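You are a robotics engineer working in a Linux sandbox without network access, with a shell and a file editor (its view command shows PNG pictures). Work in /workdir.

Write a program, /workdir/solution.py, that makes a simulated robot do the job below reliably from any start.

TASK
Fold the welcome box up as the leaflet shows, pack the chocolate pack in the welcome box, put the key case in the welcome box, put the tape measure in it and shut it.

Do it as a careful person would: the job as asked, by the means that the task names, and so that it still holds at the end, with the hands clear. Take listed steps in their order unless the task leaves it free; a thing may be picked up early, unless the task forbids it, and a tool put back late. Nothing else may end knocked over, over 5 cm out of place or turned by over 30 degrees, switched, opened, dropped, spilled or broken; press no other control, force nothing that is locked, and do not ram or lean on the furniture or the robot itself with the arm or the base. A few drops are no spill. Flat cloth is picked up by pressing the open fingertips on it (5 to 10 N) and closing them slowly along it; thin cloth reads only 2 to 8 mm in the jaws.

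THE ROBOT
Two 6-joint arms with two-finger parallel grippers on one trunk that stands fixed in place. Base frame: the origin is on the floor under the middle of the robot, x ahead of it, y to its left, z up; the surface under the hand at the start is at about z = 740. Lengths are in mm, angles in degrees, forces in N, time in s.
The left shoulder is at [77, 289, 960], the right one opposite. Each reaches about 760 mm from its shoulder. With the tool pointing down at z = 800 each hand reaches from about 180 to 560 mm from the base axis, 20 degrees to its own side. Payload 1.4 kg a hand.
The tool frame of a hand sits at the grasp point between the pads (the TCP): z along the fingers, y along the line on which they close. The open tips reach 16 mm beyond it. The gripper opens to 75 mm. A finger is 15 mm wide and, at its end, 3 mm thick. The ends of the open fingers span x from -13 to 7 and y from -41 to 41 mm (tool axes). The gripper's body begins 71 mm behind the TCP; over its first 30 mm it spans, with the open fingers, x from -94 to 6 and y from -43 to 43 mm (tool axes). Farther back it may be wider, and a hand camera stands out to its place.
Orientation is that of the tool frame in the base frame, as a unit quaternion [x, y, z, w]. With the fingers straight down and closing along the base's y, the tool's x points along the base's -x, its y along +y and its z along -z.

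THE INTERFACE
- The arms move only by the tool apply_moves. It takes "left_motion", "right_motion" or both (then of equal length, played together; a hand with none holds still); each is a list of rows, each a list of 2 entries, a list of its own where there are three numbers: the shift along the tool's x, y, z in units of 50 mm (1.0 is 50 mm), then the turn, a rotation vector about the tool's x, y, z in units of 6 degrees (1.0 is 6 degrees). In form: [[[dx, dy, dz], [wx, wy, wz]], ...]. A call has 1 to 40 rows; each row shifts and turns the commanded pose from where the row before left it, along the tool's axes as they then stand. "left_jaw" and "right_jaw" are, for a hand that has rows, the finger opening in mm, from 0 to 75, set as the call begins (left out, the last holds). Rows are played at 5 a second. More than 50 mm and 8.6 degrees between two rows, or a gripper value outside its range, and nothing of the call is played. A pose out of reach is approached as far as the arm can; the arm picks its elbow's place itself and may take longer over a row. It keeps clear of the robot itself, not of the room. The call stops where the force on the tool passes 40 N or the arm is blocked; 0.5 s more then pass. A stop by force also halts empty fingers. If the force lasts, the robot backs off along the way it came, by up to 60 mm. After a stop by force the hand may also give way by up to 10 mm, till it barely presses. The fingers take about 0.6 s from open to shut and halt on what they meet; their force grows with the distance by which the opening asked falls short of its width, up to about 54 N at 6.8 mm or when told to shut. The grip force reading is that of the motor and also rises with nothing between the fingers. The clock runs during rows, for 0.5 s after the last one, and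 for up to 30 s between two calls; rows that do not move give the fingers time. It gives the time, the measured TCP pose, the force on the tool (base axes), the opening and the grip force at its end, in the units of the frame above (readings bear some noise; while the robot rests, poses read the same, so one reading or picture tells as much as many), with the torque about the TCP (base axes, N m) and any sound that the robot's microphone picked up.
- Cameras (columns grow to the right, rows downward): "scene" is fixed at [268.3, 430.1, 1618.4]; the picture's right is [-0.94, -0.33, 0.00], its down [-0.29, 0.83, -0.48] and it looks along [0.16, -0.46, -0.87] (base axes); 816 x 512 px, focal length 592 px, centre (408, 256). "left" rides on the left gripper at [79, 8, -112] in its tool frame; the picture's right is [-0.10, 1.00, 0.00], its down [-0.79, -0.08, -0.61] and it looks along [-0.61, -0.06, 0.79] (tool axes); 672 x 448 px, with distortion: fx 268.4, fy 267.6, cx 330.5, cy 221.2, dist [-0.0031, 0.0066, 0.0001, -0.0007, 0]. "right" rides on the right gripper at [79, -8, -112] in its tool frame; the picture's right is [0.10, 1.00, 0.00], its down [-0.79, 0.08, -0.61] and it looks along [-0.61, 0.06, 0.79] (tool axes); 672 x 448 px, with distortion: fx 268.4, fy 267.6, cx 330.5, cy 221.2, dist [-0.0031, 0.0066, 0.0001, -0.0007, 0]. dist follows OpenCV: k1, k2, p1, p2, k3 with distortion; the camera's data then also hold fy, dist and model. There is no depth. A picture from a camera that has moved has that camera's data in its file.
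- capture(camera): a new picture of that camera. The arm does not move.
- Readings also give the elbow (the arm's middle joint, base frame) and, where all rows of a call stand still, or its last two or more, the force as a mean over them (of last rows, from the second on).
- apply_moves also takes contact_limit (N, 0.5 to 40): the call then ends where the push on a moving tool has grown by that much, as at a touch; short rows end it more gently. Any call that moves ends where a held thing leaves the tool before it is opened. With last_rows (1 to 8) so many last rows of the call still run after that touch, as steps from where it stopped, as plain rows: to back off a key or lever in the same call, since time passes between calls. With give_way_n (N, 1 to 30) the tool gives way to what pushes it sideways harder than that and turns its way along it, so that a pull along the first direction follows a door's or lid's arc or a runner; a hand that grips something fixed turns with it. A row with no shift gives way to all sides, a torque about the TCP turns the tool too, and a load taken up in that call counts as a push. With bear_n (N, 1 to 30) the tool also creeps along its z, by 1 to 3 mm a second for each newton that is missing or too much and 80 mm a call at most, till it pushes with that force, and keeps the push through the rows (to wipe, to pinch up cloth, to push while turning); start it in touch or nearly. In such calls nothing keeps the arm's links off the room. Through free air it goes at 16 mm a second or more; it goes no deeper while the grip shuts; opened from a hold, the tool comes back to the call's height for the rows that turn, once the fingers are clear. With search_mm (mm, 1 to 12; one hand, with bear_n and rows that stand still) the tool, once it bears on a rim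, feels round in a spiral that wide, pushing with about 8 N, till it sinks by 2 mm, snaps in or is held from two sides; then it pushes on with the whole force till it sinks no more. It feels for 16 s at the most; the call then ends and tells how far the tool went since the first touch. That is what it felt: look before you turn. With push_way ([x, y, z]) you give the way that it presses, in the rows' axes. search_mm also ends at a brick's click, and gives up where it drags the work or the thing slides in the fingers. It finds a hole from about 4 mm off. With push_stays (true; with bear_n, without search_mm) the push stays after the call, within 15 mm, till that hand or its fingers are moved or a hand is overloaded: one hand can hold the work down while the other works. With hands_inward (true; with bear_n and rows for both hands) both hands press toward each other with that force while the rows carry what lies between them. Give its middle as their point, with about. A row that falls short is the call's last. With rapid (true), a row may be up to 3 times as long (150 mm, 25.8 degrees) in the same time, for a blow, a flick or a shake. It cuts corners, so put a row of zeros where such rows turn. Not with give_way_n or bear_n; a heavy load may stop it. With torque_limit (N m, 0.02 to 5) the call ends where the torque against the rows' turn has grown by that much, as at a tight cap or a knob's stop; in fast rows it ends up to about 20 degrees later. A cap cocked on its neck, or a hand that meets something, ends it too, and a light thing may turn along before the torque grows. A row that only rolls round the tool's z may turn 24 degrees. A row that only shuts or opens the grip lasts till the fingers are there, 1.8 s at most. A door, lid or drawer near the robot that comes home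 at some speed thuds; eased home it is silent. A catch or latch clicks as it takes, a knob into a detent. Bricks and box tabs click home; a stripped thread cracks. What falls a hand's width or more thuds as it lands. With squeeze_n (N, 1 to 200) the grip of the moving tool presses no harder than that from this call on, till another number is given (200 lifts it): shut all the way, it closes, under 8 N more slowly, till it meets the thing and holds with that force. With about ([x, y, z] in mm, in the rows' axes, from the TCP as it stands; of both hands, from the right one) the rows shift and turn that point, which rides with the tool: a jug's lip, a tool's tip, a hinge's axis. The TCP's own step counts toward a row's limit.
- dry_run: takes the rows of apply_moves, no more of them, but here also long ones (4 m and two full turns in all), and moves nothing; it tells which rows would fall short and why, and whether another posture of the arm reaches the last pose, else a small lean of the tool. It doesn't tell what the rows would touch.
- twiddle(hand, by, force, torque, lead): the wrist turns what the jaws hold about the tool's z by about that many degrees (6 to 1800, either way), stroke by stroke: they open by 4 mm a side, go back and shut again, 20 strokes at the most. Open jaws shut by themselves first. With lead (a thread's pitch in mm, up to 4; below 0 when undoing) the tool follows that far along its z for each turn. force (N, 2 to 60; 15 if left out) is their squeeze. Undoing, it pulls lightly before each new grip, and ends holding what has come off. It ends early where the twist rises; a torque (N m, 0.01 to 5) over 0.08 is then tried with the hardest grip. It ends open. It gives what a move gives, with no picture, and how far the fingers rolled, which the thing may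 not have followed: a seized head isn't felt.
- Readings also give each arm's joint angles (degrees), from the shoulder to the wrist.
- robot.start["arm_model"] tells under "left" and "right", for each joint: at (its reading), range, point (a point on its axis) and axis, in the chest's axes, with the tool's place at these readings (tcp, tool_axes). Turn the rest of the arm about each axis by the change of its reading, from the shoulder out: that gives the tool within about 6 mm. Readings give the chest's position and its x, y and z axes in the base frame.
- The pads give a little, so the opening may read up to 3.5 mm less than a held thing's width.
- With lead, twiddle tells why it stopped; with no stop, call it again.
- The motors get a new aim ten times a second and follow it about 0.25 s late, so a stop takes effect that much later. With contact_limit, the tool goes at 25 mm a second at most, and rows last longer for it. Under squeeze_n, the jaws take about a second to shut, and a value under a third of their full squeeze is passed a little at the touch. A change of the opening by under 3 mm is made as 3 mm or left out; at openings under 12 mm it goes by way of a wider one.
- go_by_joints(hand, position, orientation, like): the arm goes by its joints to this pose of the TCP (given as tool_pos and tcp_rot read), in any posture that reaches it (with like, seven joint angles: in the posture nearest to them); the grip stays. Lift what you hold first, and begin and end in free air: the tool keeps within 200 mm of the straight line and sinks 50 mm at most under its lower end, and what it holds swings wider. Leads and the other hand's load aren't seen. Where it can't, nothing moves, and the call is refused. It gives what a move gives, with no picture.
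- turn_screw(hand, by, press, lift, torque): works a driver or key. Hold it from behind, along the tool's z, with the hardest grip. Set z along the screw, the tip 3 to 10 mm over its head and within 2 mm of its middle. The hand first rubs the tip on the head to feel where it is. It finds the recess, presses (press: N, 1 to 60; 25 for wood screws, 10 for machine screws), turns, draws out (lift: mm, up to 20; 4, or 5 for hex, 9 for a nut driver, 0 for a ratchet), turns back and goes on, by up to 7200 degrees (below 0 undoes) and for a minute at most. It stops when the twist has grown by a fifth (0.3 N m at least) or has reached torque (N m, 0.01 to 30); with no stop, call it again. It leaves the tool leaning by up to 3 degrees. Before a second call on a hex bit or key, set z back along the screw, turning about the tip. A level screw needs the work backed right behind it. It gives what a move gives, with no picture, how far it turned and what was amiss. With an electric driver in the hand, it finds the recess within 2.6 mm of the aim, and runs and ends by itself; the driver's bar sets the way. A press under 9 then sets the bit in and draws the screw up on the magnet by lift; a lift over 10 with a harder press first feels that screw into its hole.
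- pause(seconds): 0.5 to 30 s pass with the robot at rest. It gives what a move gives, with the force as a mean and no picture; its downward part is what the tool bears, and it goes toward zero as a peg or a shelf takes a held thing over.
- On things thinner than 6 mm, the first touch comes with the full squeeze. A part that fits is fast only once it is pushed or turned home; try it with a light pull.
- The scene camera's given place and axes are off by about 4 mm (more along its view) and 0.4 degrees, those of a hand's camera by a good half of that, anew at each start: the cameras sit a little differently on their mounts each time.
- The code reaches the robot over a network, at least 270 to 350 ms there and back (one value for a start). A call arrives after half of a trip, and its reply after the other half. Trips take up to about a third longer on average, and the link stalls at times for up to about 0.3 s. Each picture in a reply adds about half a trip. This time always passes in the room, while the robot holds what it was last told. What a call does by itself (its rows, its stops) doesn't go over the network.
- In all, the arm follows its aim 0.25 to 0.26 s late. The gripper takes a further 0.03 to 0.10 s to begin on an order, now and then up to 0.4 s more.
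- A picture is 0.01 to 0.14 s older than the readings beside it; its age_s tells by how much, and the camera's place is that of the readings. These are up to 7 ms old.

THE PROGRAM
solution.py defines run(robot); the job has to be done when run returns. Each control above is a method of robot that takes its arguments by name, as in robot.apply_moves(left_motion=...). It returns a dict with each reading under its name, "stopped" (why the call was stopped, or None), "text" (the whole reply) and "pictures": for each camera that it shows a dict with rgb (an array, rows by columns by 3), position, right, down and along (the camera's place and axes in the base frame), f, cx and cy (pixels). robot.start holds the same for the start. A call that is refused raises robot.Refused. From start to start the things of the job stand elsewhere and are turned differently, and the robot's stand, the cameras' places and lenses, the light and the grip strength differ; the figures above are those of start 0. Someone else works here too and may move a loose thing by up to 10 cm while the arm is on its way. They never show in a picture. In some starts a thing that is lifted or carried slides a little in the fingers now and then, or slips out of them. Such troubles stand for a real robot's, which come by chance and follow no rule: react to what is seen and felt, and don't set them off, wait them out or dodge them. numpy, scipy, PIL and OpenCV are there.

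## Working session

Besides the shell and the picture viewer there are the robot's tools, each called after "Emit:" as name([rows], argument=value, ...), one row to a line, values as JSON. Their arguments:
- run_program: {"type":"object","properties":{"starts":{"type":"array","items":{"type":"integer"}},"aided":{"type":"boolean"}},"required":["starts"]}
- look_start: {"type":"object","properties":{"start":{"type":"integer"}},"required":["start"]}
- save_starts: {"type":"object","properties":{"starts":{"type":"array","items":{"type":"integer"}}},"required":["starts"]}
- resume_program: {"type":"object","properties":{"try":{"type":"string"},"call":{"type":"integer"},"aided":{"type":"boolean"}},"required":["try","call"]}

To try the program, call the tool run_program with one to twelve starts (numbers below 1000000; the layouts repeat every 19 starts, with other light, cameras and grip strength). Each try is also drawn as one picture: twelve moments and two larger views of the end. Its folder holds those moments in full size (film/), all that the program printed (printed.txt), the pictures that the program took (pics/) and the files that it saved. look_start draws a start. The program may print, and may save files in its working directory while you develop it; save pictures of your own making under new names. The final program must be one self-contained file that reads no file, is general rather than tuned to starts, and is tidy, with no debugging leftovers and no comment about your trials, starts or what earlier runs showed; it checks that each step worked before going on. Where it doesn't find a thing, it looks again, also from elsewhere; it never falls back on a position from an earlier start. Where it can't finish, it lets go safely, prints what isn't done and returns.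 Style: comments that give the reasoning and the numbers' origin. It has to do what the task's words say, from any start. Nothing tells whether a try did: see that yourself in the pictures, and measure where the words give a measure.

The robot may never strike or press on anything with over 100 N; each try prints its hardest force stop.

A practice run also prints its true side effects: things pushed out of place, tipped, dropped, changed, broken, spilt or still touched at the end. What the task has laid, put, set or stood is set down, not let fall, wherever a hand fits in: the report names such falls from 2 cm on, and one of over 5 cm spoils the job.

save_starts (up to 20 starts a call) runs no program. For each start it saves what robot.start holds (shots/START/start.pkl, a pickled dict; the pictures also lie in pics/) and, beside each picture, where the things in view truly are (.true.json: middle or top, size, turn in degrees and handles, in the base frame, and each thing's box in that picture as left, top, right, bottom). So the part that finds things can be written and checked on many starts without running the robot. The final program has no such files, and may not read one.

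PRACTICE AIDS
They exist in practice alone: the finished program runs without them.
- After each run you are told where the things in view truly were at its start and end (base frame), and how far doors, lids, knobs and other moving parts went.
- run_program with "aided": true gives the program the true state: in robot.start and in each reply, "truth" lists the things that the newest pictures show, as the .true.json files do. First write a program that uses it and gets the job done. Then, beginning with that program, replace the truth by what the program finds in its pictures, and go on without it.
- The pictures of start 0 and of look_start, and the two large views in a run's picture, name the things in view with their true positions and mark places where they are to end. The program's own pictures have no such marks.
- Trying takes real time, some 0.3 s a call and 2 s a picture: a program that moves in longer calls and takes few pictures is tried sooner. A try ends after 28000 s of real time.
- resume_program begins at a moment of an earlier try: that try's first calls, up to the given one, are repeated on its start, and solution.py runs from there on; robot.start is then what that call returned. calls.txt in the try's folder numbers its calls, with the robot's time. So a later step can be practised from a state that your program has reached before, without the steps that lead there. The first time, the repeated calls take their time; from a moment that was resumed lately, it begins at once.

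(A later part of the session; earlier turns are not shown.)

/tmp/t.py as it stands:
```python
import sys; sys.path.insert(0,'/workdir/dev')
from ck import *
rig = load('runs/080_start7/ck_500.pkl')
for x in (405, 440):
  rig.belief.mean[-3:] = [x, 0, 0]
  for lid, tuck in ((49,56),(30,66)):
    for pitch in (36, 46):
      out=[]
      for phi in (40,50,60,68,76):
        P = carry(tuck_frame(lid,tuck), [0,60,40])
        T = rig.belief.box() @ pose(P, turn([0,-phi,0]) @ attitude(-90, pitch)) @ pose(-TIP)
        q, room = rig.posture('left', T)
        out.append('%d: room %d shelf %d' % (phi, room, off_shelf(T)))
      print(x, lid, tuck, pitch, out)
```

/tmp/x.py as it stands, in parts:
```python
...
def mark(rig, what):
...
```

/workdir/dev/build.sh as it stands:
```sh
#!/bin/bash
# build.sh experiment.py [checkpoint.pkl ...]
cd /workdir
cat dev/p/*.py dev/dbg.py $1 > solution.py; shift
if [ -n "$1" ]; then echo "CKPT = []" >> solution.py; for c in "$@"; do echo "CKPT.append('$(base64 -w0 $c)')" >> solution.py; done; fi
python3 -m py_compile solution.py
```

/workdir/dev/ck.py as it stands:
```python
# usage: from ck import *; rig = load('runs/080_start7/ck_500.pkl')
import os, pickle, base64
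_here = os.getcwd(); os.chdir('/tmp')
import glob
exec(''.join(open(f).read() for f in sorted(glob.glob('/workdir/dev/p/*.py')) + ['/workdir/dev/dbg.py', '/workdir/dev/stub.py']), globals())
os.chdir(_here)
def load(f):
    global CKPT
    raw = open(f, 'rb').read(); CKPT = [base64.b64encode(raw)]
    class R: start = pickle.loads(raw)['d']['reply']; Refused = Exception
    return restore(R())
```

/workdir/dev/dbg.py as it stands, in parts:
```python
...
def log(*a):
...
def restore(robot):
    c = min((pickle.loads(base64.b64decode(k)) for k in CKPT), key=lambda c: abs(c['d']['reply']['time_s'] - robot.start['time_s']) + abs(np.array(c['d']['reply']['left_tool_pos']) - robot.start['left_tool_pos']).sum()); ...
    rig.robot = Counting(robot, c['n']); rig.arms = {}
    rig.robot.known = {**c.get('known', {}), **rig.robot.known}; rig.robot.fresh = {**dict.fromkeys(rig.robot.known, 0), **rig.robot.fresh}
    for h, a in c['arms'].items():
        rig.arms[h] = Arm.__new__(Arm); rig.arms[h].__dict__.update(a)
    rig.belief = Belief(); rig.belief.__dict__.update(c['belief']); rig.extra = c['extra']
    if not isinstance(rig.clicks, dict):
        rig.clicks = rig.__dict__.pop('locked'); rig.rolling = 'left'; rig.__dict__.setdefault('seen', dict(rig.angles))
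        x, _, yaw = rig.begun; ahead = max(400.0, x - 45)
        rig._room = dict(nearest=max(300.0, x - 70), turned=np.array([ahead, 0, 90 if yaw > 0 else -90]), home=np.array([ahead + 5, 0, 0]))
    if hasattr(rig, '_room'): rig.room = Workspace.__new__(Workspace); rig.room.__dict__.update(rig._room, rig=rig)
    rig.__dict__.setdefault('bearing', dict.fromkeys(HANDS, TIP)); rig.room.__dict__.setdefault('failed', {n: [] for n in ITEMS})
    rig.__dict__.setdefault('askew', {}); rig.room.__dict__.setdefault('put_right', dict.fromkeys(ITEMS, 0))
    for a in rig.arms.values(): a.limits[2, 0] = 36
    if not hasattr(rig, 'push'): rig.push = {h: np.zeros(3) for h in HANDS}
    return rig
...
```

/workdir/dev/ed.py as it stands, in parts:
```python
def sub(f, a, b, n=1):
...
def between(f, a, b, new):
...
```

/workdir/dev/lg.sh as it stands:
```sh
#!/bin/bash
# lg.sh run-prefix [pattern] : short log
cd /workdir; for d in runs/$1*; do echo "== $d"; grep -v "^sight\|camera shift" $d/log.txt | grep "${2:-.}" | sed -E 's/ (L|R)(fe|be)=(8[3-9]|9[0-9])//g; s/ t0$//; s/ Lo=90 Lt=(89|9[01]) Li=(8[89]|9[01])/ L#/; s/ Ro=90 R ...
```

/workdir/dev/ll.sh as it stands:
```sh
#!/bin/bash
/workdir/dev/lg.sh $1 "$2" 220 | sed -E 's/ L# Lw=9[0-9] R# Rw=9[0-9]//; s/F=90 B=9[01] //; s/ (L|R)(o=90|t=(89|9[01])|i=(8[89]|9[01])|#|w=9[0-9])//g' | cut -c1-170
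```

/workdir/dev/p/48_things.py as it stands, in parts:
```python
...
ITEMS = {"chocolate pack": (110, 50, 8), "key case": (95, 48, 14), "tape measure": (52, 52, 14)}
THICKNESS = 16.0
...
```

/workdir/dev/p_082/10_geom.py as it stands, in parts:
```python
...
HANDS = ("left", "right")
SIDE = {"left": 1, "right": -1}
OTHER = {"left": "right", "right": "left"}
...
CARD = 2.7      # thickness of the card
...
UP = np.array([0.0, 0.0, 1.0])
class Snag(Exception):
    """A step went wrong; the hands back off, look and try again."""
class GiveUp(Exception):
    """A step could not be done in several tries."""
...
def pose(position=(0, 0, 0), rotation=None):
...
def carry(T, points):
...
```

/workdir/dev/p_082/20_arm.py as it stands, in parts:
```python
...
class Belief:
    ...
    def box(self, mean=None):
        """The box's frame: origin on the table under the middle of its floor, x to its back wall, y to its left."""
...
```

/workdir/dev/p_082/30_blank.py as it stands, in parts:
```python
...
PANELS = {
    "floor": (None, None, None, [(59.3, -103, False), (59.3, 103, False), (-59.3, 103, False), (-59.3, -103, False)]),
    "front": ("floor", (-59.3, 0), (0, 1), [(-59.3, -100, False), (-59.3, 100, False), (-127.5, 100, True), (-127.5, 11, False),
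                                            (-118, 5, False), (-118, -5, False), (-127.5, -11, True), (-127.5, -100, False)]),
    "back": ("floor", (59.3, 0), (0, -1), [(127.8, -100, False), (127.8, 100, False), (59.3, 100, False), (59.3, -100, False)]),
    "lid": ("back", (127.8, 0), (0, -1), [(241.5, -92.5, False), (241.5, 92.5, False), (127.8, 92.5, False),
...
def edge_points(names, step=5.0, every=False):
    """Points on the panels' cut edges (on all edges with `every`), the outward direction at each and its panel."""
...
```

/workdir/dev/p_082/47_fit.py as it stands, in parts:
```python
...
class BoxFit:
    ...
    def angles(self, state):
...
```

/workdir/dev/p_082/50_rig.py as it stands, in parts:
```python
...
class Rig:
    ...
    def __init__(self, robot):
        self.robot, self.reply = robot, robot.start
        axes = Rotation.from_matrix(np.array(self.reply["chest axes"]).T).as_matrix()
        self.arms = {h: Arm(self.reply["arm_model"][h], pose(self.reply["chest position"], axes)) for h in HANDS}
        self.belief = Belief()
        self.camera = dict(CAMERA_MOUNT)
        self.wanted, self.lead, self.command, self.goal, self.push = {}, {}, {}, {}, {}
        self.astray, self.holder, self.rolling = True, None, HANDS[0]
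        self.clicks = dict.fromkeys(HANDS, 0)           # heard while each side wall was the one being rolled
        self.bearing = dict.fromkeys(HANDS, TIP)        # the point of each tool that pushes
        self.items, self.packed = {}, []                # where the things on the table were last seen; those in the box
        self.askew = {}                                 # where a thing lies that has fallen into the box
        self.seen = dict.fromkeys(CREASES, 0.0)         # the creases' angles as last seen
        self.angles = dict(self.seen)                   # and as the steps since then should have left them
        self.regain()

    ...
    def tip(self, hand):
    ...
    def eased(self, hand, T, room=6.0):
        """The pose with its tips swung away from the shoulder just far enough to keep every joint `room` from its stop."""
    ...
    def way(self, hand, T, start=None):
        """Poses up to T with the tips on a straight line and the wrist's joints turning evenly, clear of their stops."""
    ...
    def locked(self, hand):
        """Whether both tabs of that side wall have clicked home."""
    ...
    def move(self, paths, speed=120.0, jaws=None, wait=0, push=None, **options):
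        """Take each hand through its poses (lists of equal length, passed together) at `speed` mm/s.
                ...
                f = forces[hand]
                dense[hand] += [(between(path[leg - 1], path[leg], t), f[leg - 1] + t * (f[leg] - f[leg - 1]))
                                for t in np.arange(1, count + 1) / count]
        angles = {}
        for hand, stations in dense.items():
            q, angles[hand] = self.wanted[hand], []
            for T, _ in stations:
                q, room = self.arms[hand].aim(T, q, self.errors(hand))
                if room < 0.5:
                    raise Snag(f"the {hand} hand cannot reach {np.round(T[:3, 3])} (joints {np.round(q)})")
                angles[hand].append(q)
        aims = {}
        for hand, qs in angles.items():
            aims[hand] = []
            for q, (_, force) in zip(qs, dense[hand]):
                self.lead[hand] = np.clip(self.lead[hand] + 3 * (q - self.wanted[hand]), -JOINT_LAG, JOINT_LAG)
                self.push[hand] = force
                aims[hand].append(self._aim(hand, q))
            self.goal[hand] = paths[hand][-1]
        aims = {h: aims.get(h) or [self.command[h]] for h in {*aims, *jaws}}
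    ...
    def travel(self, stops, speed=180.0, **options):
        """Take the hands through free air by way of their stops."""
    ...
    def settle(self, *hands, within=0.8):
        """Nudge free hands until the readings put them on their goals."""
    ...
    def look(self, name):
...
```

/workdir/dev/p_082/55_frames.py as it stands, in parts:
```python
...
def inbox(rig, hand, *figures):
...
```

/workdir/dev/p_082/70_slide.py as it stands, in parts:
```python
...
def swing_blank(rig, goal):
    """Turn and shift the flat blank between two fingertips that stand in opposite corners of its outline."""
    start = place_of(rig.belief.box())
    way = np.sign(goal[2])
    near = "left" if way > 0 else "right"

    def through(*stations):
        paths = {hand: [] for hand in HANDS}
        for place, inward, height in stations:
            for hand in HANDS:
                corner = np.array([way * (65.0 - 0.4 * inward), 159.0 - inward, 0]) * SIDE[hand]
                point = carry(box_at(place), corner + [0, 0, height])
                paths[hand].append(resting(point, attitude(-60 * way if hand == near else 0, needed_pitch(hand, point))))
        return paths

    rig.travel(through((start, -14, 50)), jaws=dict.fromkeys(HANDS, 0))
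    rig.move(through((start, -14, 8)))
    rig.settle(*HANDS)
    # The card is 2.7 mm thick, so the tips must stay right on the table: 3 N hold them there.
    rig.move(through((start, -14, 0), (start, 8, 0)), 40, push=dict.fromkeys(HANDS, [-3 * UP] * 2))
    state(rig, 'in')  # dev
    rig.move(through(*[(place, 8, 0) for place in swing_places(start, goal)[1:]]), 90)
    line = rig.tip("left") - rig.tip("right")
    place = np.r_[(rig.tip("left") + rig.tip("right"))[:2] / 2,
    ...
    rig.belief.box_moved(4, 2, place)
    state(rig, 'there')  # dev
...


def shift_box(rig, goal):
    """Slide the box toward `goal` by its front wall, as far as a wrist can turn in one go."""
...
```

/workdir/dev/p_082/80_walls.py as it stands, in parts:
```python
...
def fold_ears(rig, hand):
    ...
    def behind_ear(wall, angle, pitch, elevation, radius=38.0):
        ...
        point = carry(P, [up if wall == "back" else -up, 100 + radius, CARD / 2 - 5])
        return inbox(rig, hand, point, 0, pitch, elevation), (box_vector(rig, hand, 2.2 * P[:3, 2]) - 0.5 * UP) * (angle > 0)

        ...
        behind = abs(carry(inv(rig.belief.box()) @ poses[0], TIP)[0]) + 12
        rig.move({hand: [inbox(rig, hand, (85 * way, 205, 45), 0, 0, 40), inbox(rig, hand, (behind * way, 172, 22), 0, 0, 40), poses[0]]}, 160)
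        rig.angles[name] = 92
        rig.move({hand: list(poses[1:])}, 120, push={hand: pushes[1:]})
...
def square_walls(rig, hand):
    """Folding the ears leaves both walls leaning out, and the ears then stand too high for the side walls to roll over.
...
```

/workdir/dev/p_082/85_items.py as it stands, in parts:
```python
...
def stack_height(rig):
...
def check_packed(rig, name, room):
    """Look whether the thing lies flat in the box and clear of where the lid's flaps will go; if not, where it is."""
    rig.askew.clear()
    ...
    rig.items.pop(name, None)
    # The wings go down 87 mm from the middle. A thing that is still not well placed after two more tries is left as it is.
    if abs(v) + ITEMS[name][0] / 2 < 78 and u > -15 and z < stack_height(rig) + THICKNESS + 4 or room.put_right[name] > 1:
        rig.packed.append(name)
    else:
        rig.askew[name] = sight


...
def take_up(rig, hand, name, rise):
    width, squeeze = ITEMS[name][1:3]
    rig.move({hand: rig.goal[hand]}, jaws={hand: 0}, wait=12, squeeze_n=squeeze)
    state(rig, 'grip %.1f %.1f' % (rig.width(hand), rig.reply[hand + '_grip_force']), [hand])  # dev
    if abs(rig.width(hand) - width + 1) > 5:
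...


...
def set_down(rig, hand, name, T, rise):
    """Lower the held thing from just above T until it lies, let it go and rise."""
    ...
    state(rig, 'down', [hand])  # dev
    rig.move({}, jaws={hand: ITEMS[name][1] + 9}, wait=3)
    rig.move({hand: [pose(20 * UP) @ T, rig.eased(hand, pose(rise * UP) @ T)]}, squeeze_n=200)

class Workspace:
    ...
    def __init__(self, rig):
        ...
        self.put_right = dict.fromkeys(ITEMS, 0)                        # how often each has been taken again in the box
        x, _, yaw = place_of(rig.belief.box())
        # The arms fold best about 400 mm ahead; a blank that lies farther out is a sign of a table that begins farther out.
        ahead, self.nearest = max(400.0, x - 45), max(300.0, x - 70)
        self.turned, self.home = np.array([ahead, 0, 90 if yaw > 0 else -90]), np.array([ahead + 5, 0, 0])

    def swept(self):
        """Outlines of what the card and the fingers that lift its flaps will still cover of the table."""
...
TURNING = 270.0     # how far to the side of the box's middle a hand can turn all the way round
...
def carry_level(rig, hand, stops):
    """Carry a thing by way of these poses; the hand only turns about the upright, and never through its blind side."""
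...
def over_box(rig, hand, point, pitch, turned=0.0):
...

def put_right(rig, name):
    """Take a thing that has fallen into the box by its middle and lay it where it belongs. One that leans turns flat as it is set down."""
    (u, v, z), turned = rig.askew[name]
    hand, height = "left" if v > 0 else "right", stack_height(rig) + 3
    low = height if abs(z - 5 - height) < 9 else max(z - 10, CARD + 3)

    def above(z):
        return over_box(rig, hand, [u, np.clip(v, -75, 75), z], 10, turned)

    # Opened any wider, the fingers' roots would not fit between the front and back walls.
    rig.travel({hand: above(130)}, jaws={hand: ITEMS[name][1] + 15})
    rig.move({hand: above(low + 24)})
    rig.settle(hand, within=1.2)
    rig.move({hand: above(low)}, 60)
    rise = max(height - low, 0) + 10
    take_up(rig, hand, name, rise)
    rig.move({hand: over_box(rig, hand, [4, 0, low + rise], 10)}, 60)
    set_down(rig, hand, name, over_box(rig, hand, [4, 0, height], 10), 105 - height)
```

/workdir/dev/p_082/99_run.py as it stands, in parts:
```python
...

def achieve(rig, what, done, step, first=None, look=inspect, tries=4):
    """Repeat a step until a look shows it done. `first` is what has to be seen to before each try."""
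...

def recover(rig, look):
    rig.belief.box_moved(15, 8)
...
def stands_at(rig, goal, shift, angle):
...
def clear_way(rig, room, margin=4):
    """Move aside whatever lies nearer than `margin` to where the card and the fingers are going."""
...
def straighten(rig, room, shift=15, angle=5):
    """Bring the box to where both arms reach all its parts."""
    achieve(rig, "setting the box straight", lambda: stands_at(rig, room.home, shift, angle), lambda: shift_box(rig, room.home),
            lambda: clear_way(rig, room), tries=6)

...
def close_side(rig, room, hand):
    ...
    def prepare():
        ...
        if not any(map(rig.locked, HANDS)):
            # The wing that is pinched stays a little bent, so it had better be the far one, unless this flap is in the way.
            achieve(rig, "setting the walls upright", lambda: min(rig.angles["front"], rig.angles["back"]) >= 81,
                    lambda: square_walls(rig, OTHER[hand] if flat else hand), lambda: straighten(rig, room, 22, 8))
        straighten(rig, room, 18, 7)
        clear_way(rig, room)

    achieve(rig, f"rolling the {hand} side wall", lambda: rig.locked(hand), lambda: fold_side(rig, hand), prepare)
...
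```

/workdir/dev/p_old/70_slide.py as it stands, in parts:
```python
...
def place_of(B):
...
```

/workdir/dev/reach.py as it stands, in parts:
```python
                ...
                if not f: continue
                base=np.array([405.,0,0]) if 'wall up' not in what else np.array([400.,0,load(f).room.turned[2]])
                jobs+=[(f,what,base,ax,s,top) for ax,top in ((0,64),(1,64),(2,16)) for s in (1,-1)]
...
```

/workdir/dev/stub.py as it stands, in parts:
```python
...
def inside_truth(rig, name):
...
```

```bash
cd /workdir/dev; python3 - <<'E'
from ed import *
sub('70_slide.py', '''    # The card is 2.7 mm thick, so the tips must stay right on the table: 3 N hold them there.
    rig.move(through((start, -14, 0), (start, 8, 0)), 40, push=dict.fromkeys(HANDS, [-3 * UP] * 2))
''', '''    # The card is 2.7 mm thick, so the tips must stay right on the table: 3 N hold them there, once they have landed softly.
    rig.move(through((start, -14, 0)), 12, push=dict.fromkeys(HANDS, -UP))
    rig.move(through((start, -14, 0), (start, 8, 0)), 40, push=dict.fromkeys(HANDS, [-3 * UP] * 2))
''')
sub('80_walls.py', '''        return inbox(rig, hand, point, 0, pitch, elevation), (box_vector''', '''        return rig.eased(hand, inbox(rig, hand, point, 0, pitch, elevation), 1.5), (box_vector''')
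sub('80_walls.py', '''        rig.move({hand: [inbox(rig, hand, (85 * way, 205, 45), 0, 0, 40), inbox(rig, hand, (behind * way, 172, 22), 0, 0, 40), poses[0]]}, 160)
''', '''        around = [rig.eased(hand, inbox(rig, hand, point, 0, 0, 40), 1.5) for point in ((85 * way, 205, 45), (behind * way, 172, 22))]
        rig.move({hand: around + [poses[0]]}, 160)
''')
sub('85_items.py', '''        x, _, yaw = place_of(rig.belief.box())
        # The arms fold best about 400 mm ahead; a blank that lies farther out is a sign of a table that begins farther out.
        ahead, self.nearest = max(400.0, x - 45), max(300.0, x - 70)
        self.turned, self.home = np.array([ahead, 0, 90 if yaw > 0 else -90]), np.array([ahead + 5, 0, 0])
''', '''        x, _, yaw = place_of(rig.belief.box())
        # The arms fold best about 400 mm ahead. The table is only known to reach as near as the blank does.
        edge = carry(rig.belief.box(), edge_points(PANELS)[0])[:, 0].min()
        self.turned, self.home = np.array([max(400.0, x - 45), 0, 90 if yaw > 0 else -90]), np.array([max(400.0, edge + 70), 0, 0])
        self.nearest = max(300.0, x - 70)
''')
sub('50_rig.py', '''                if room < 0.5:
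                    raise Snag(f"the {hand} hand cannot reach {np.round(T[:3, 3])} (joints {np.round(q)})")''', '''                if room < 0.5:
                    self.cramped = True
                    log('joints', q)  # dev
                    raise Snag(f"the {hand} hand cannot reach {np.round(T[:3, 3])}")''')
sub('50_rig.py', '''        self.astray, self.holder, self.rolling = True, None, HANDS[0]
''', '''        self.astray, self.holder, self.rolling = True, None, HANDS[0]
        self.cramped = False                            # whether a pose was out of reach since the box was last set straight
''')
sub('/workdir/dev/dbg.py', "    rig.__dict__.setdefault('askew', {});", "    rig.__dict__.setdefault('cramped', False); rig.__dict__.setdefault('askew', {});")
between('99_run.py', 'def achieve(', 'def recover', '''def attempt(rig, what, done, step, first=None, look=inspect, tries=4):
    """Repeat a step until a look shows it done, and tell whether it is. `first` has to be seen to before each try."""
    for _ in range(tries):
        if done():
            break
        try:
            if first:
                first()
            log('>>', what)  # dev
            mark(rig, what)  # dev
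            step()
            look(rig)
        except Snag as snag:
            print(f"{what}: {snag}; looking again")
            log('SNAG', snag)  # dev
            recover(rig, look)
    return done()


def achieve(rig, what, *how, **options):
    """Attempt a step without which the job cannot go on."""
    if not attempt(rig, what, *how, **options):
        raise GiveUp(what)


''')
sub('99_run.py', '''    achieve(rig, "setting the box straight", lambda: stands_at(rig, room.home, shift, angle), lambda: shift_box(rig, room.home),
            lambda: clear_way(rig, room), tries=6)''', '''    if rig.cramped:
        shift, angle, rig.cramped = 7, 2.5, False
    attempt(rig, "setting the box straight", lambda: stands_at(rig, room.home, shift, angle), lambda: shift_box(rig, room.home),
            lambda: clear_way(rig, room), tries=6)
    if not stands_at(rig, room.home, 35, 12):
        raise GiveUp("setting the box straight")''')
sub('99_run.py', '''            # The wing that is pinched stays a little bent, so it had better be the far one, unless this flap is in the way.
            achieve(rig, "setting the walls upright", lambda: min(rig.angles["front"], rig.angles["back"]) >= 81,
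                    lambda: square_walls(rig, OTHER[hand] if flat else hand), lambda: straighten(rig, room, 22, 8))
''', '''            # The wing that is pinched stays a little bent, so it had better be the far one, unless this flap is in the way.
            # A roll that failed has dragged the back wall out to about 83 degrees, where it is hard to tell from upright.
            least, tries = (81, 3) if flat else (87, 1)
            attempt(rig, "setting the walls upright", lambda: min(rig.angles["front"], rig.angles["back"]) >= least,
                    lambda: square_walls(rig, OTHER[hand] if flat else hand), lambda: straighten(rig, room, 22, 8), tries=tries)
''')
E
sed -n '/^def edge_points/,/^def /p' p/30_blank.py; sed -i 's/np.array(\[405.,0,0\])/np.array([400.,0,0])/' reach.py; python3 reach.py 090_start2,090_start5,090_start10,090_start12 "ears|tuck"
```

```text
def edge_points(names, step=5.0, every=False):
    """Points on the panels' cut edges (on all edges with `every`), the outward direction at each and its panel."""
    points, outward, owners = [], [], []
    for name in names:
        line = PANELS[name][3]
        for a, b in zip(line, line[1:] + line[:1]):
            if a[2] or every:
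                along = np.array([b[0] - a[0], b[1] - a[1], 0.0])
                count = max(1, int(np.linalg.norm(along) / step))
                for t in (np.arange(count) + 0.5) / count:
                    points.append(np.array([a[0], a[1], CARD]) + t * along)
                    outward.append(unit([along[1], -along[0], 0]))
                    owners.append(name)
    return np.array(points), np.array(outward), np.array(owners)
folding the left ears in     +x -x +y -y +yaw -yaw min [64 64 64 64 16 16] max [64 64 64 64 16 16]
folding the right ears in    +x -x +y -y +yaw -yaw min [64 64 64 64 16 16] max [64 64 64 64 16 16]
folding the tuck flap        +x -x +y -y +yaw -yaw min [48. 64. 64. 64. 16.  7.] max [64. 64. 64. 64. 16. 14.]
```

```bash
cd /workdir; dev/lg.sh 080_start4 . 150 | sed -n '/packing the choc/,$p' | grep -v "fit 0" | head -50; ls runs/080_start4/ck*; cat runs/080_start4/printed.txt | cut -c1-200; ls runs/090_start9/ck*; dev/lg.sh 090_start9 ">>" | tail -8
```

```text
>> packing the chocolate pack
#327 grip 49.8 10.6 R (-104,-350,2) d(-3,1,-2) F(-0.4,-0.2,2.3) | tuck=-1 Lo=90 Lt=88 Li=91 Ro=90 Rt=92 Ri=88 Rw=10 box 409,12 y2
   #329 STOP row 30 (right hand): the held thing left the tool [0.1, -0.3, 1.0] [-2.7, -1.8, -0.2]
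SNAG stopped in row 30 (right hand): the held thing left the tool
#338 seen 2v q0.91 err (-0.4,-1.5,-0.1)  | Lo=90 Lt=88 Li=91 Ro=90 Rt=92 Ri=88 Rw=10 box 409,13 y2
inside chocolate pack [0.0, 0.13] {'name': 'chocolate pack', 'centre': [426.0, -129.0, 785.0], 'size': [110.0, 50.0, 16.0], 'yaw': -88.0, 'tilt': 45, 
>> packing the chocolate pack
#349 grip 0.0 15.4 R (10,-160,14) d(-3,-1,11) F(1.4,0.3,-3.0) | F=89 B=89 lid=-20 Lt=88 Li=91 R# Rw=7 box 418,16 y4
SNAG the fingers missed the chocolate pack
#356 seen 2v q0.92 err (-0.8,-0.7,-0.1)  | Lo=90 Lt=88 Li=91 R# Rw=7 box 418,16 y4
inside chocolate pack [0.0, 0.0] {'name': 'chocolate pack', 'centre': [434.0, -146.0, 748.0], 'size': [110.0, 50.0, 16.0], 'yaw': -86.0, 'tilt': 0, 'f
>> packing the chocolate pack
#366 grip 49.8 9.1 R (3,-162,1) d(-3,0,-2) F(-0.1,-0.1,0.2) | F=89 B=89 lid=-20 Lt=88 Li=91 R# Rw=7 box 418,16 y4
#372 down R (2,-1,2) d(-2,-1,-2) F(-0.2,-0.2,0.4) | F=90 lid=-17 tuck=2 Lo=90 Lt=88 Li=91 R# Rw=8 box 275,301,798 y-32 t76
#384 seen 7v q0.14? err (81.7,-96.9,-66.2) lid-5 Rw-19 | F=90 B=91 lid=-17 tuck=2 Lt=88 Li=91 Lw=2 R# Rw=8 box 275,301,798 y-32 t76
GAVE UP GiveUp('finding the box again')
end F=90 B=91 lid=-17 tuck=2 Lt=88 Li=91 Lw=2 R# Rw=8 box 275,301,798 y-32 t76 t 851.7
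runs/080_start4/ck_042.pkl
runs/080_start4/ck_060.pkl
runs/080_start4/ck_071.pkl
runs/080_start4/ck_104.pkl
runs/080_start4/ck_126.pkl
runs/080_start4/ck_135.pkl
runs/080_start4/ck_144.pkl
runs/080_start4/ck_167.pkl
runs/080_start4/ck_190.pkl
runs/080_start4/ck_202.pkl
runs/080_start4/ck_258.pkl
runs/080_start4/ck_270.pkl
runs/080_start4/ck_321.pkl
runs/080_start4/ck_339.pkl
runs/080_start4/ck_357.pkl
packing the chocolate pack: stopped in row 30 (right hand): the held thing left the tool; the commanded pose is now the measured one; looking again
packing the chocolate pack: the fingers missed the chocolate pack; looking again
gave up finding the box again
runs/090_start9/ck_039.pkl
runs/090_start9/ck_055.pkl
runs/090_start9/ck_069.pkl
runs/090_start9/ck_080.pkl
runs/090_start9/ck_113.pkl
runs/090_start9/ck_135.pkl
runs/090_start9/ck_144.pkl
runs/090_start9/ck_153.pkl
runs/090_start9/ck_176.pkl
runs/090_start9/ck_199.pkl
runs/090_start9/ck_211.pkl
runs/090_start9/ck_263.pkl
runs/090_start9/ck_275.pkl
runs/090_start9/ck_331.pkl
runs/090_start9/ck_351.pkl
runs/090_start9/ck_371.pkl
runs/090_start9/ck_390.pkl
runs/090_start9/ck_407.pkl
runs/090_start9/ck_421.pkl
runs/090_start9/ck_432.pkl
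>> rolling the right side wall
>> packing the chocolate pack
>> packing the key case
>> packing the tape measure
>> folding the wings in
>> squaring the wings
>> folding the tuck flap
>> shutting the lid
```

```bash
cd /workdir; cat > dev/drop.py <<'E'

def close_box(rig, room): log('final', *[n + ' ' + inside_truth(rig, n) for n in ITEMS])
_bring = bring
def bring(rig, hand, name, stops, T, rise):
    if rig.locked('right') and DROPS.get(name):
        v, z = DROPS[name].pop(0)
        last = stops[3]; B = rig.belief.box()
        P = pose(B[:3, :3] @ [0, SIDE[hand] * v, z - 96]) @ last
        x, y = rig.tip(hand)[:2] - [0, B[1, 3]]
        away = np.array([max(300 - x, 0), SIDE[hand] * max(TURNING - abs(y), 0), 0])
        carry_level(rig, hand, [rig.eased(hand, pose(away) @ rig.goal[hand], 2)] + stops[:3] + ([P] if z == 96 else [last, P]))
        rig.move({}, jaws={hand: ITEMS[name][1] + 6}, wait=3)
        rig.move({}, jaws={hand: 0}, wait=3)
        log('DROPPED', name, v, z)
        raise Snag('dropped')
    return _bring(rig, hand, name, stops, T, rise)
E
(cat dev/stub.py dev/drop.py; echo "DROPS = {}") > /tmp/t.py; dev/build.sh /tmp/t.py runs/080_start4/ck_321.pkl
```

```text
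(no output)
```

Emit:
resume_program(try="080_start4", call=321, aided=true)

```text
start 4: the program ran to its end; ended at 941 s after 118 calls; force stops 1, the hardest at 40 N; side effects: none; picture: runs/091_start4/film.png
truly, at the start (base frame, mm): welcome box middle [330.0, 34.0, 741.0], turned -86.0 degrees; chocolate pack middle [320.0, -344.0, 748.0], turned 159.0 degrees; welcome box inside top [334.0, 35.0, 743.0], turned -86.0 degrees; key case middle [581.0, 428.0, 748.0], turned -20.0 degrees; tape measure middle [587.0, 266.0, 748.0], turned -149.0 degrees; welcome box right front ear middle [247.0, -98.0, 741.0], turned to -0.0 degrees (shut 90.0, open 0.0); welcome box front wall middle [237.0, 28.0, 741.0], turned to -0.0 degrees (shut 90.0, open 0.0); welcome box right outer wall middle [340.0, -103.0, 741.0], turned to -0.0 degrees (shut 90.0, open 0.0); welcome box right wall top middle [343.0, -141.0, 741.0], turned to 0.0 degrees (shut 90.0, open 0.0); welcome box right inner wall middle [345.0, -178.0, 741.0], turned to 0.0 degrees (shut 90.0, open 0.0); welcome box right back ear middle [431.0, -85.0, 741.0], turned to 0.0 degrees (shut 90.0, open 0.0); welcome box back wall middle [423.0, 41.0, 741.0], turned to -0.0 degrees (shut 90.0, open 0.0); welcome box left front ear middle [229.0, 154.0, 741.0], turned to -0.0 degrees (shut 90.0, open 0.0); welcome box left outer wall middle [320.0, 172.0, 741.0], turned to -0.0 degrees (shut 90.0, open 0.0); welcome box left back ear middle [413.0, 167.0, 741.0], turned to 0.0 degrees (shut 90.0, open 0.0); welcome box right lid wing middle [524.0, -70.0, 741.0], turned to 0.0 degrees (shut 90.0, open 0.0)
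truly, at the end (base frame, mm): welcome box middle [402.0, 6.0, 741.0], turned -88.0 degrees; chocolate pack middle [402.0, 20.0, 751.0], turned -88.0 degrees; welcome box inside top [406.0, 6.0, 743.0], turned -88.0 degrees; key case middle [403.0, 9.0, 767.0], turned -88.0 degrees; tape measure middle [403.0, 9.0, 783.0], turned -4.0 degrees; welcome box left lid wing middle [477.0, 125.0, 865.0], turned to -0.0 degrees (shut 90.0, open 0.0); welcome box right lid wing middle [479.0, -110.0, 866.0], turned to 9.5 degrees (shut 90.0, open 0.0); welcome box left wall top middle [399.0, 106.0, 811.0], turned to 88.5 degrees (shut 90.0, open 0.0); welcome box right wall top middle [405.0, -94.0, 810.0], turned to 91.6 degrees (shut 90.0, open 0.0); welcome box right front ear middle [372.0, -95.0, 775.0], turned to 89.5 degrees (shut 90.0, open 0.0); welcome box left outer wall middle [399.0, 109.0, 776.0], turned to 89.6 degrees (shut 90.0, open 0.0); welcome box right outer wall middle [405.0, -98.0, 776.0], turned to 89.6 degrees (shut 90.0, open 0.0); welcome box left inner wall middle [399.0, 102.0, 777.0], turned to 90.9 degrees (shut 90.0, open 0.0); welcome box right inner wall middle [404.0, -91.0, 776.0], turned to 87.8 degrees (shut 90.0, open 0.0); welcome box left back ear middle [432.0, 107.0, 775.0], turned to 89.5 degrees (shut 90.0, open 0.0); welcome box right back ear middle [437.0, -94.0, 775.0], turned to 89.5 degrees (shut 90.0, open 0.0)
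truly, parts that move: welcome box right front ear turns from 90 (shut) to 0 (open) degrees: -0 at the start, -13.9 to 153.5 on the way, 89.5 at the end; welcome box front wall turns from 90 (shut) to 0 (open) degrees: -0 at the start, -0 to 141.7 on the way, 89.7 at the end; welcome box right outer wall turns from 90 (shut) to 0 (open) degrees: -0 at the start, -0 to 90.4 on the way, 89.6 at the end; welcome box right wall top turns from 90 (shut) to 0 (open) degrees: 0 at the start, 0 to 99.6 on the way, 91.6 at the end; welcome box right inner wall turns from 90 (shut) to 0 (open) degrees: 0 at the start, -6.7 to 104.3 on the way, 87.8 at the end; welcome box right back ear turns from 90 (shut) to 0 (open) degrees: 0 at the start, -28.1 to 145.6 on the way, 89.5 at the end; welcome box back wall turns from 90 (shut) to 0 (open) degrees: -0 at the start, -0 to 147.2 on the way, 89.4 at the end; welcome box left front ear turns from 90 (shut) to 0 (open) degrees: -0 at the start, -13.9 to 149.1 on the way, 89.5 at the end
packing the chocolate pack: stopped in row 32 (right hand): the held thing left the tool; the commanded pose is now the measured one; looking again
```

```bash
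cd /workdir; dev/ll.sh 091 . | cut -c1-150
```

```text
== runs/091_start4
>> packing the chocolate pack
   #323 right chocolate pack fit 0.97 at (318,-347,159) err (-1,0,1)
#328 grip 49.8 11.0 R (-104,-352,1) d(-4,0,-2) F(-0.3,0.2,2.2) | Lt=88 Rt=92 box 409,12 y2
   #330 STOP row 32 (right hand): the held thing left the tool [-0.9, 0.3, -0.5] [-0.7, -0.3, -0.1]
SNAG stopped in row 32 (right hand): the held thing left the tool
#339 seen 2v q0.88 err (-1.3,-0.4,-0.2)  | lid=-19 tuck=-1 Lt=88 Rt=92 Rw=10 box 409,12 y2
   #339 right chocolate pack fit 0.86 at (424,-111,84) err (7,15,-7)
   patch (19,-193) (73,37) 2
   patch (16,-111) (113,64) 80
inside chocolate pack (array([   5.1, -129.7,   63. ]), -10.101875305175781) true (2,-135,47) yaw -90 tilt 49
#343 pinch 2.5 L (-62,32,46) d(-2,2,-4) F(-0.1,0.0,1.8) | F=89 B=89 Lt=88 Rt=92 box 406,13 y3
#349 seen 2v q0.95 err (-0.3,-0.7,-0.1)  | Lt=88 Rt=92 Rw=10 box 401,96 y2
   #350 right tape measure fit 0.60 at (498,346,63) err (-3,-11,2)
   #351 scene chocolate pack fit 0.96 at (418,-120,92) err (0,1,1)
>> moving the chocolate pack aside
   #353 right chocolate pack fit 0.95 at (418,-123,91) err (1,-1,-0)
#357 grip 49.8 10.4 R (6,-215,4) d(-3,0,-2) F(-0.4,-0.5,0.5) | F=90 B=89 lid=-19 Lt=88 Rt=92 Rw=10 box 401,96 y2
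#363 down R (4,-293,4) d(-5,0,-1) F(0.6,0.2,-0.5) | tuck=-1 Lt=88 Rt=92 Rw=10 box 401,96 y2
   #368 scene chocolate pack fit 0.91 at (415,-198,45) err (0,1,-0)
#371 seen 2v q0.96 err (-0.4,-0.8,-0.1)  | tuck=-1 Lt=88 Rt=92 Rw=10 box 401,96 y2
>> setting the box straight
#374 pinch 2.5 L (-62,31,48) d(-2,1,-2) F(0.1,0.1,1.3) | F=90 B=89 lid=-19 Lt=88 Rt=92 box 399,96 y3
#380 seen 2v q0.95 err (-0.1,-1.5,-0.6)  | tuck=-1 Lt=88 Rt=92 Rw=10 box 402,6 y2
>> packing the chocolate pack
   #382 right chocolate pack fit 0.73 at (406,-209,45) err (-10,-10,-0)
#387 grip 49.8 10.2 R (-4,-212,1) d(-2,-2,-2) F(-0.3,0.1,1.6) | F=90 B=89 lid=-18 Lt=88 Rt=92 Rw=10 box 402,6 y2
#392 down R (2,-2,5) d(-2,-2,-0) F(0.0,-0.1,0.1) | F=90 B=89 lid=-18 Lt=88 Rt=92 box 402,6 y2
#397 seen 2v q0.94 err (-0.8,-1.7,-0.7)  | lid=-18 tuck=-1 Lt=88 Rt=92 Rw=10 box 402,6 y2
   #397 left chocolate pack fit 0.89 at (404,7,90) err (0,-10,-1)
   #397 right tape measure fit 0.82 at (503,355,71) err (3,-3,10)
   patch (1,10) (53,111) 1
   patch (3,17) (52,119) 0
inside chocolate pack (array([ 0.8, 13.3, 16.3]), 0.18761463463306427) true (0,14,11) yaw -90 tilt 0
>> packing the key case
   #400 left key case fit 0.93 at (595,422,159) err (7,-1,-0)
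   #400 left tape measure fit 0.62 at (504,358,60) err (3,0,-1)
#406 grip 47.8 13.8 L (195,417,6) d(-1,-1,0) F(-0.2,0.0,-0.2) | F=90 B=89 lid=-18 tuck=-1 Rt=92 Rw=10 box 402,6 y2
#412 down L (1,0,22) d(-3,0,-0) F(0.4,0.3,1.1) | F=90 B=89 lid=-18 Lt=88 Rt=92 box 402,6 y2
#417 seen 2v q0.94 err (-0.9,-0.5,-0.5)  | lid=-18 tuck=-1 Lt=88 Rt=92 Rw=10 box 402,6 y2
   #417 left key case fit 0.91 at (409,-5,92) err (3,-11,0)
   #417 right key case fit 0.89 at (408,18,92) err (2,12,0)
   #417 right tape measure fit 0.78 at (500,354,73) err (0,-3,12)
   patch (2,5) (49,102) 0
   patch (1,4) (49,101) 0
inside key case (array([ 1.3,  4.6, 26.6]), 0.35028889775276184) true (1,3,27) yaw -90 tilt 0
>> packing the tape measure
   #420 left tape measure fit 0.87 at (504,357,68) err (3,0,6)
#426 grip 52.5 9.0 L (103,354,2) d(-2,0,-2) F(-0.1,-0.1,0.8) | lid=-18 tuck=-1 Lt=88 Rt=92 Rw=10 box 402,6 y2
#433 down L (3,1,37) d(-1,1,-0) F(0.3,-0.3,-0.3) | F=90 B=89 lid=-18 Lt=88 Rt=92 box 402,6 y2
#438 seen 2v q0.93 err (-0.9,-0.3,-0.5)  | lid=-18 tuck=-1 Lt=88 Rt=92 Rw=10 box 402,6 y2
   #438 left tape measure fit 0.87 at (413,-18,-8) err (7,-24,-3)
   #438 right tape measure fit 0.84 at (412,30,2) err (6,24,7)
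   patch (3,3) (63,55) 84
   patch (2,-1) (72,54) 85
inside tape measure (array([ 2.8,  1. , 39.6]), -4.733940124511719) true (1,3,43) yaw -6 tilt 0
final chocolate pack true (0,14,11) yaw -90 tilt 0 key case true (1,3,27) yaw -90 tilt 0 tape measure true (1,3,43) yaw -6 tilt 0
end Lt=88 Rt=92 Rw=10 box 402,6 y2 t0 t 941.3
```

```bash
cd /workdir; (cat dev/stub.py dev/drop.py; echo "DROPS = {'chocolate pack': [(0, 96), (70, 96)], 'key case': [(88, 96)], 'tape measure': [(55, 96)]}") > /tmp/t.py; dev/build.sh /tmp/t.py runs/080_start4/ck_321.pkl
```

```text
(no output)
```

Emit:
resume_program(try="080_start4", call=321, aided=true)

```text
start 4: the program ran to its end; ended at 911 s after 95 calls; force stops 0; side effects: welcome sweets was dropped, not set down; welcome tape was dropped, not set down; chocolate pack was let fall 9 cm into its place; tape measure was let fall 6 cm into its place; picture: runs/092_start4/film.png
truly, at the start (base frame, mm): welcome box middle [330.0, 34.0, 741.0], turned -86.0 degrees; chocolate pack middle [320.0, -344.0, 748.0], turned 159.0 degrees; welcome box inside top [334.0, 35.0, 743.0], turned -86.0 degrees; key case middle [581.0, 428.0, 748.0], turned -20.0 degrees; tape measure middle [587.0, 266.0, 748.0], turned -149.0 degrees; welcome box right front ear middle [247.0, -98.0, 741.0], turned to -0.0 degrees (shut 90.0, open 0.0); welcome box front wall middle [237.0, 28.0, 741.0], turned to -0.0 degrees (shut 90.0, open 0.0); welcome box right outer wall middle [340.0, -103.0, 741.0], turned to -0.0 degrees (shut 90.0, open 0.0); welcome box right wall top middle [343.0, -141.0, 741.0], turned to 0.0 degrees (shut 90.0, open 0.0); welcome box right inner wall middle [345.0, -178.0, 741.0], turned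 to 0.0 degrees (shut 90.0, open 0.0); welcome box right back ear middle [431.0, -85.0, 741.0], turned to 0.0 degrees (shut 90.0, open 0.0); welcome box back wall middle [423.0, 41.0, 741.0], turned to -0.0 degrees (shut 90.0, open 0.0); welcome box left front ear middle [229.0, 154.0, 741.0], turned to -0.0 degrees (shut 90.0, open 0.0); welcome box left outer wall middle [320.0, 172.0, 741.0], turned to -0.0 degrees (shut 90.0, open 0.0); welcome box left back ear middle [413.0, 167.0, 741.0], turned to 0.0 degrees (shut 90.0, open 0.0); welcome box right lid wing middle [524.0, -70.0, 741.0], turned to 0.0 degrees (shut 90.0, open 0.0)
truly, at the end (base frame, mm): welcome box middle [409.0, -5.0, 741.0], turned -87.0 degrees; chocolate pack middle [411.0, -4.0, 751.0], turned -87.0 degrees; welcome box inside top [413.0, -4.0, 743.0], turned -87.0 degrees; key case middle [418.0, -51.0, 767.0], turned 95.0 degrees; tape measure middle [410.0, 26.0, 767.0], turned 8.0 degrees; welcome box left lid wing middle [482.0, 117.0, 865.0], turned to -0.0 degrees (shut 90.0, open 0.0); welcome box right lid wing middle [490.0, -118.0, 866.0], turned to 9.5 degrees (shut 90.0, open 0.0); welcome box left wall top middle [404.0, 95.0, 811.0], turned to 88.4 degrees (shut 90.0, open 0.0); welcome box right wall top middle [414.0, -105.0, 810.0], turned to 91.6 degrees (shut 90.0, open 0.0); welcome box right front ear middle [381.0, -106.0, 775.0], turned to 89.5 degrees (shut 90.0, open 0.0); welcome box left outer wall middle [404.0, 99.0, 776.0], turned to 89.6 degrees (shut 90.0, open 0.0); welcome box right outer wall middle [414.0, -108.0, 776.0], turned to 89.6 degrees (shut 90.0, open 0.0); welcome box left inner wall middle [404.0, 92.0, 777.0], turned to 91.0 degrees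 (shut 90.0, open 0.0); welcome box right inner wall middle [414.0, -101.0, 776.0], turned to 87.8 degrees (shut 90.0, open 0.0); welcome box left back ear middle [437.0, 97.0, 775.0], turned to 89.5 degrees (shut 90.0, open 0.0); welcome box right back ear middle [447.0, -103.0, 775.0], turned to 89.5 degrees (shut 90.0, open 0.0)
truly, parts that move: welcome box right front ear turns from 90 (shut) to 0 (open) degrees: -0 at the start, -0 to 89.5 on the way, 89.5 at the end; welcome box front wall turns from 90 (shut) to 0 (open) degrees: -0 at the start, -0 to 89.4 on the way, 89.4 at the end; welcome box right outer wall turns from 90 (shut) to 0 (open) degrees: -0 at the start, -0 to 89.6 on the way, 89.6 at the end; welcome box right wall top turns from 90 (shut) to 0 (open) degrees: 0 at the start, 0 to 91.7 on the way, 91.6 at the end; welcome box right inner wall turns from 90 (shut) to 0 (open) degrees: 0 at the start, 0 to 87.8 on the way, 87.8 at the end; welcome box right back ear turns from 90 (shut) to 0 (open) degrees: 0 at the start, 0 to 89.5 on the way, 89.5 at the end; welcome box back wall turns from 90 (shut) to 0 (open) degrees: -0 at the start, -0 to 89.3 on the way, 89.3 at the end; welcome box left front ear turns from 90 (shut) to 0 (open) degrees: -0 at the start, -0 to 89.5 on the way, 89.5 at the end
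packing the chocolate pack: dropped; looking again
packing the key case: dropped; looking again
packing the tape measure: dropped; looking again
```

```bash
cd /workdir; dev/ll.sh 092 . | grep -v "fit 0" | sed -E 's/ (Lt=88|Rt=92|Rw=10|tuck=-1|F=90|B=89)//g' | cut -c1-150 | sed -n '/DROPPED/,$p'
```

```text
DROPPED chocolate pack 0 96
SNAG dropped
#340 seen 2v q0.94 err (-1.1,-1.4,-0.1)  | lid=-19 box 409,12 y2
   patch (3,1) (119,52) 90
   patch (4,5) (118,52) 90
inside chocolate pack (array([ 2.4,  2.6, 13.9]), -0.34722900390625) true (2,2,11) yaw -90 tilt 0
>> packing the key case
#346 grip 47.8 15.0 L (194,411,6) d(0,1,-0) F(-0.0,-0.1,0.1) | F=89 lid=-19 box 409,12 y2
DROPPED key case 88 96
SNAG dropped
#357 seen 2v q0.94 err (-1.4,-1.4,-0.1)  | lid=-19 box 409,12 y2
   patch (3,30) (85,50) 89
   patch (4,41) (102,50) 88
inside key case (array([ 2.3, 34.8, 34. ]), -1.8987960815429688) true (3,39,27) yaw 89 tilt 180
>> packing the key case
#365 grip 47.8 14.1 L (2,35,21) d(0,0,-2) F(-0.0,0.0,0.7) | F=89 lid=-19 box 409,12 y2
#370 down L (3,1,21) d(-1,1,-0) F(-0.1,0.1,0.2) | F=89 box 409,12 y2
#375 seen 2v q0.94 err (-1.0,-0.6,-0.1)  | lid=-19 box 409,12 y2
   patch (3,6) (49,101) 0
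   patch (2,6) (49,101) 0
inside key case (array([ 2.5,  6.2, 26.8]), 0.062148090451955795) true (2,6,27) yaw 90 tilt 180
>> packing the tape measure
#384 grip 51.5 15.2 L (102,347,3) d(0,0,-1) F(-0.1,0.0,0.6) | lid=-19 box 409,12 y2
DROPPED tape measure 55 96
SNAG dropped
#396 seen 2v q0.94 err (-1.3,-0.7,-0.2)  | lid=-19 box 409,13 y2
   patch (5,71) (19,52) 90
   patch (5,75) (68,55) 84
inside tape measure (array([ 4.5, 72.5, 45. ]), -6.403465270996094) true (5,75,38) yaw 0 tilt 130
>> packing the tape measure
#404 grip 52.2 13.6 L (4,73,35) d(0,1,-4) F(-0.1,0.0,1.5) | F=89 lid=-19 box 409,13 y2
#410 down L (3,2,41) d(-1,2,4) F(0.3,-0.5,-1.7) | F=89 lid=-19 box 409,-5 y3
#415 seen 2v q0.94 err (-0.6,0.4,-0.1)  | lid=-19 box 409,-5 y3
   patch (0,40) (51,57) 8
   patch (-1,22) (53,54) 3
inside tape measure (array([ 2.4, 31.6, 29.4]), 7.648995876312256) true (3,31,27) yaw 5 tilt 180
final chocolate pack true (2,1,11) yaw -90 tilt 0 key case true (7,-46,27) yaw 92 tilt 180 tape measure true (3,31,27) yaw 5 tilt 180
end box 409,-5 y3 t0 t 911.0
```

```bash
cd /workdir/dev; python3 - <<'E'
from ed import *
between('85_items.py', 'def put_right(', None, '''def put_right(rig, name):
    """Take a thing that has fallen into the box by its middle, lift it clear of the others and lay it where it belongs.

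    One that leans hangs down by up to 45 mm, and turns flat between the pads as it is set down."""
    (u, v, z), turned = rig.askew[name]
    hand, height = "left" if v > 0 else "right", stack_height(rig) + 3
    flat = abs(z - 5 - height) < 9 and abs(v) + ITEMS[name][0] / 2 < 90
    low = height if flat else max(z - 10, CARD + 3)
    clear = max(height + (25 if flat else 48), low + 15)

    def above(z):
        return over_box(rig, hand, [u, np.clip(v, -75, 75), z], 10, turned)

    # Opened any wider, the fingers' roots would not fit between the front and back walls.
    rig.travel({hand: above(130)}, jaws={hand: ITEMS[name][1] + 15})
    rig.move({hand: above(low + 24)})
    rig.settle(hand, within=1.2)
    rig.move({hand: above(low)}, 60)
    take_up(rig, hand, name, clear - low)
    rig.move({hand: over_box(rig, hand, [4, 0, clear], 10)}, 60, holding=True)
    set_down(rig, hand, name, over_box(rig, hand, [4, 0, height], 10), 105 - height)
''')
sub('85_items.py', '''    rig.move({}, jaws={hand: ITEMS[name][1] + 9}, wait=3)
''', '''    rig.laid = name
    rig.move({}, jaws={hand: ITEMS[name][1] + 9}, wait=3)
''')
sub('85_items.py', '''    width, squeeze = ITEMS[name][1:3]
''', '''    width, squeeze = ITEMS[name][1:3]
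    rig.laid = None
''')
sub('85_items.py', '''    # The wings go down 87 mm from the middle. A thing that is still not well placed after two more tries is left as it is.
    if abs(v) + ITEMS[name][0] / 2 < 78 and u > -15 and z < stack_height(rig) + THICKNESS + 4 or room.put_right[name] > 1:
''', '''    # The wings go down 87 mm from the middle. A thing that is still not well placed after two more tries is left as it is.
    well_placed = abs(v) + ITEMS[name][0] / 2 < 78 and u > -15 and z < stack_height(rig) + THICKNESS + 4
    if well_placed and rig.laid == name or room.put_right[name] > 1:
''')
sub('85_items.py', '''"""Look whether the thing lies flat in the box and clear of where the lid's flaps will go; if not, where it is."""''',
 '''"""Look whether the thing has been laid flat in the box, clear of where the lid's flaps will go; if not, where it is."""''')
sub('50_rig.py', '''        self.askew = {}                                 # where a thing lies that has fallen into the box
''', '''        self.askew = {}                                 # where a thing lies that has fallen into the box
        self.laid = None                                # the thing last taken up, if it was also set down
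''')
sub('/workdir/dev/dbg.py', "rig.__dict__.setdefault('cramped', False);", "rig.__dict__.setdefault('cramped', False); rig.__dict__.setdefault('laid', None);")
E
cd ..; (cat dev/stub.py dev/drop.py; echo "DROPS = {'chocolate pack': [(82, 96)], 'key case': [(10, 96)], 'tape measure': [(55, 96)]}") > /tmp/t.py; dev/build.sh /tmp/t.py runs/080_start4/ck_321.pkl
```

```text
(no output)
```

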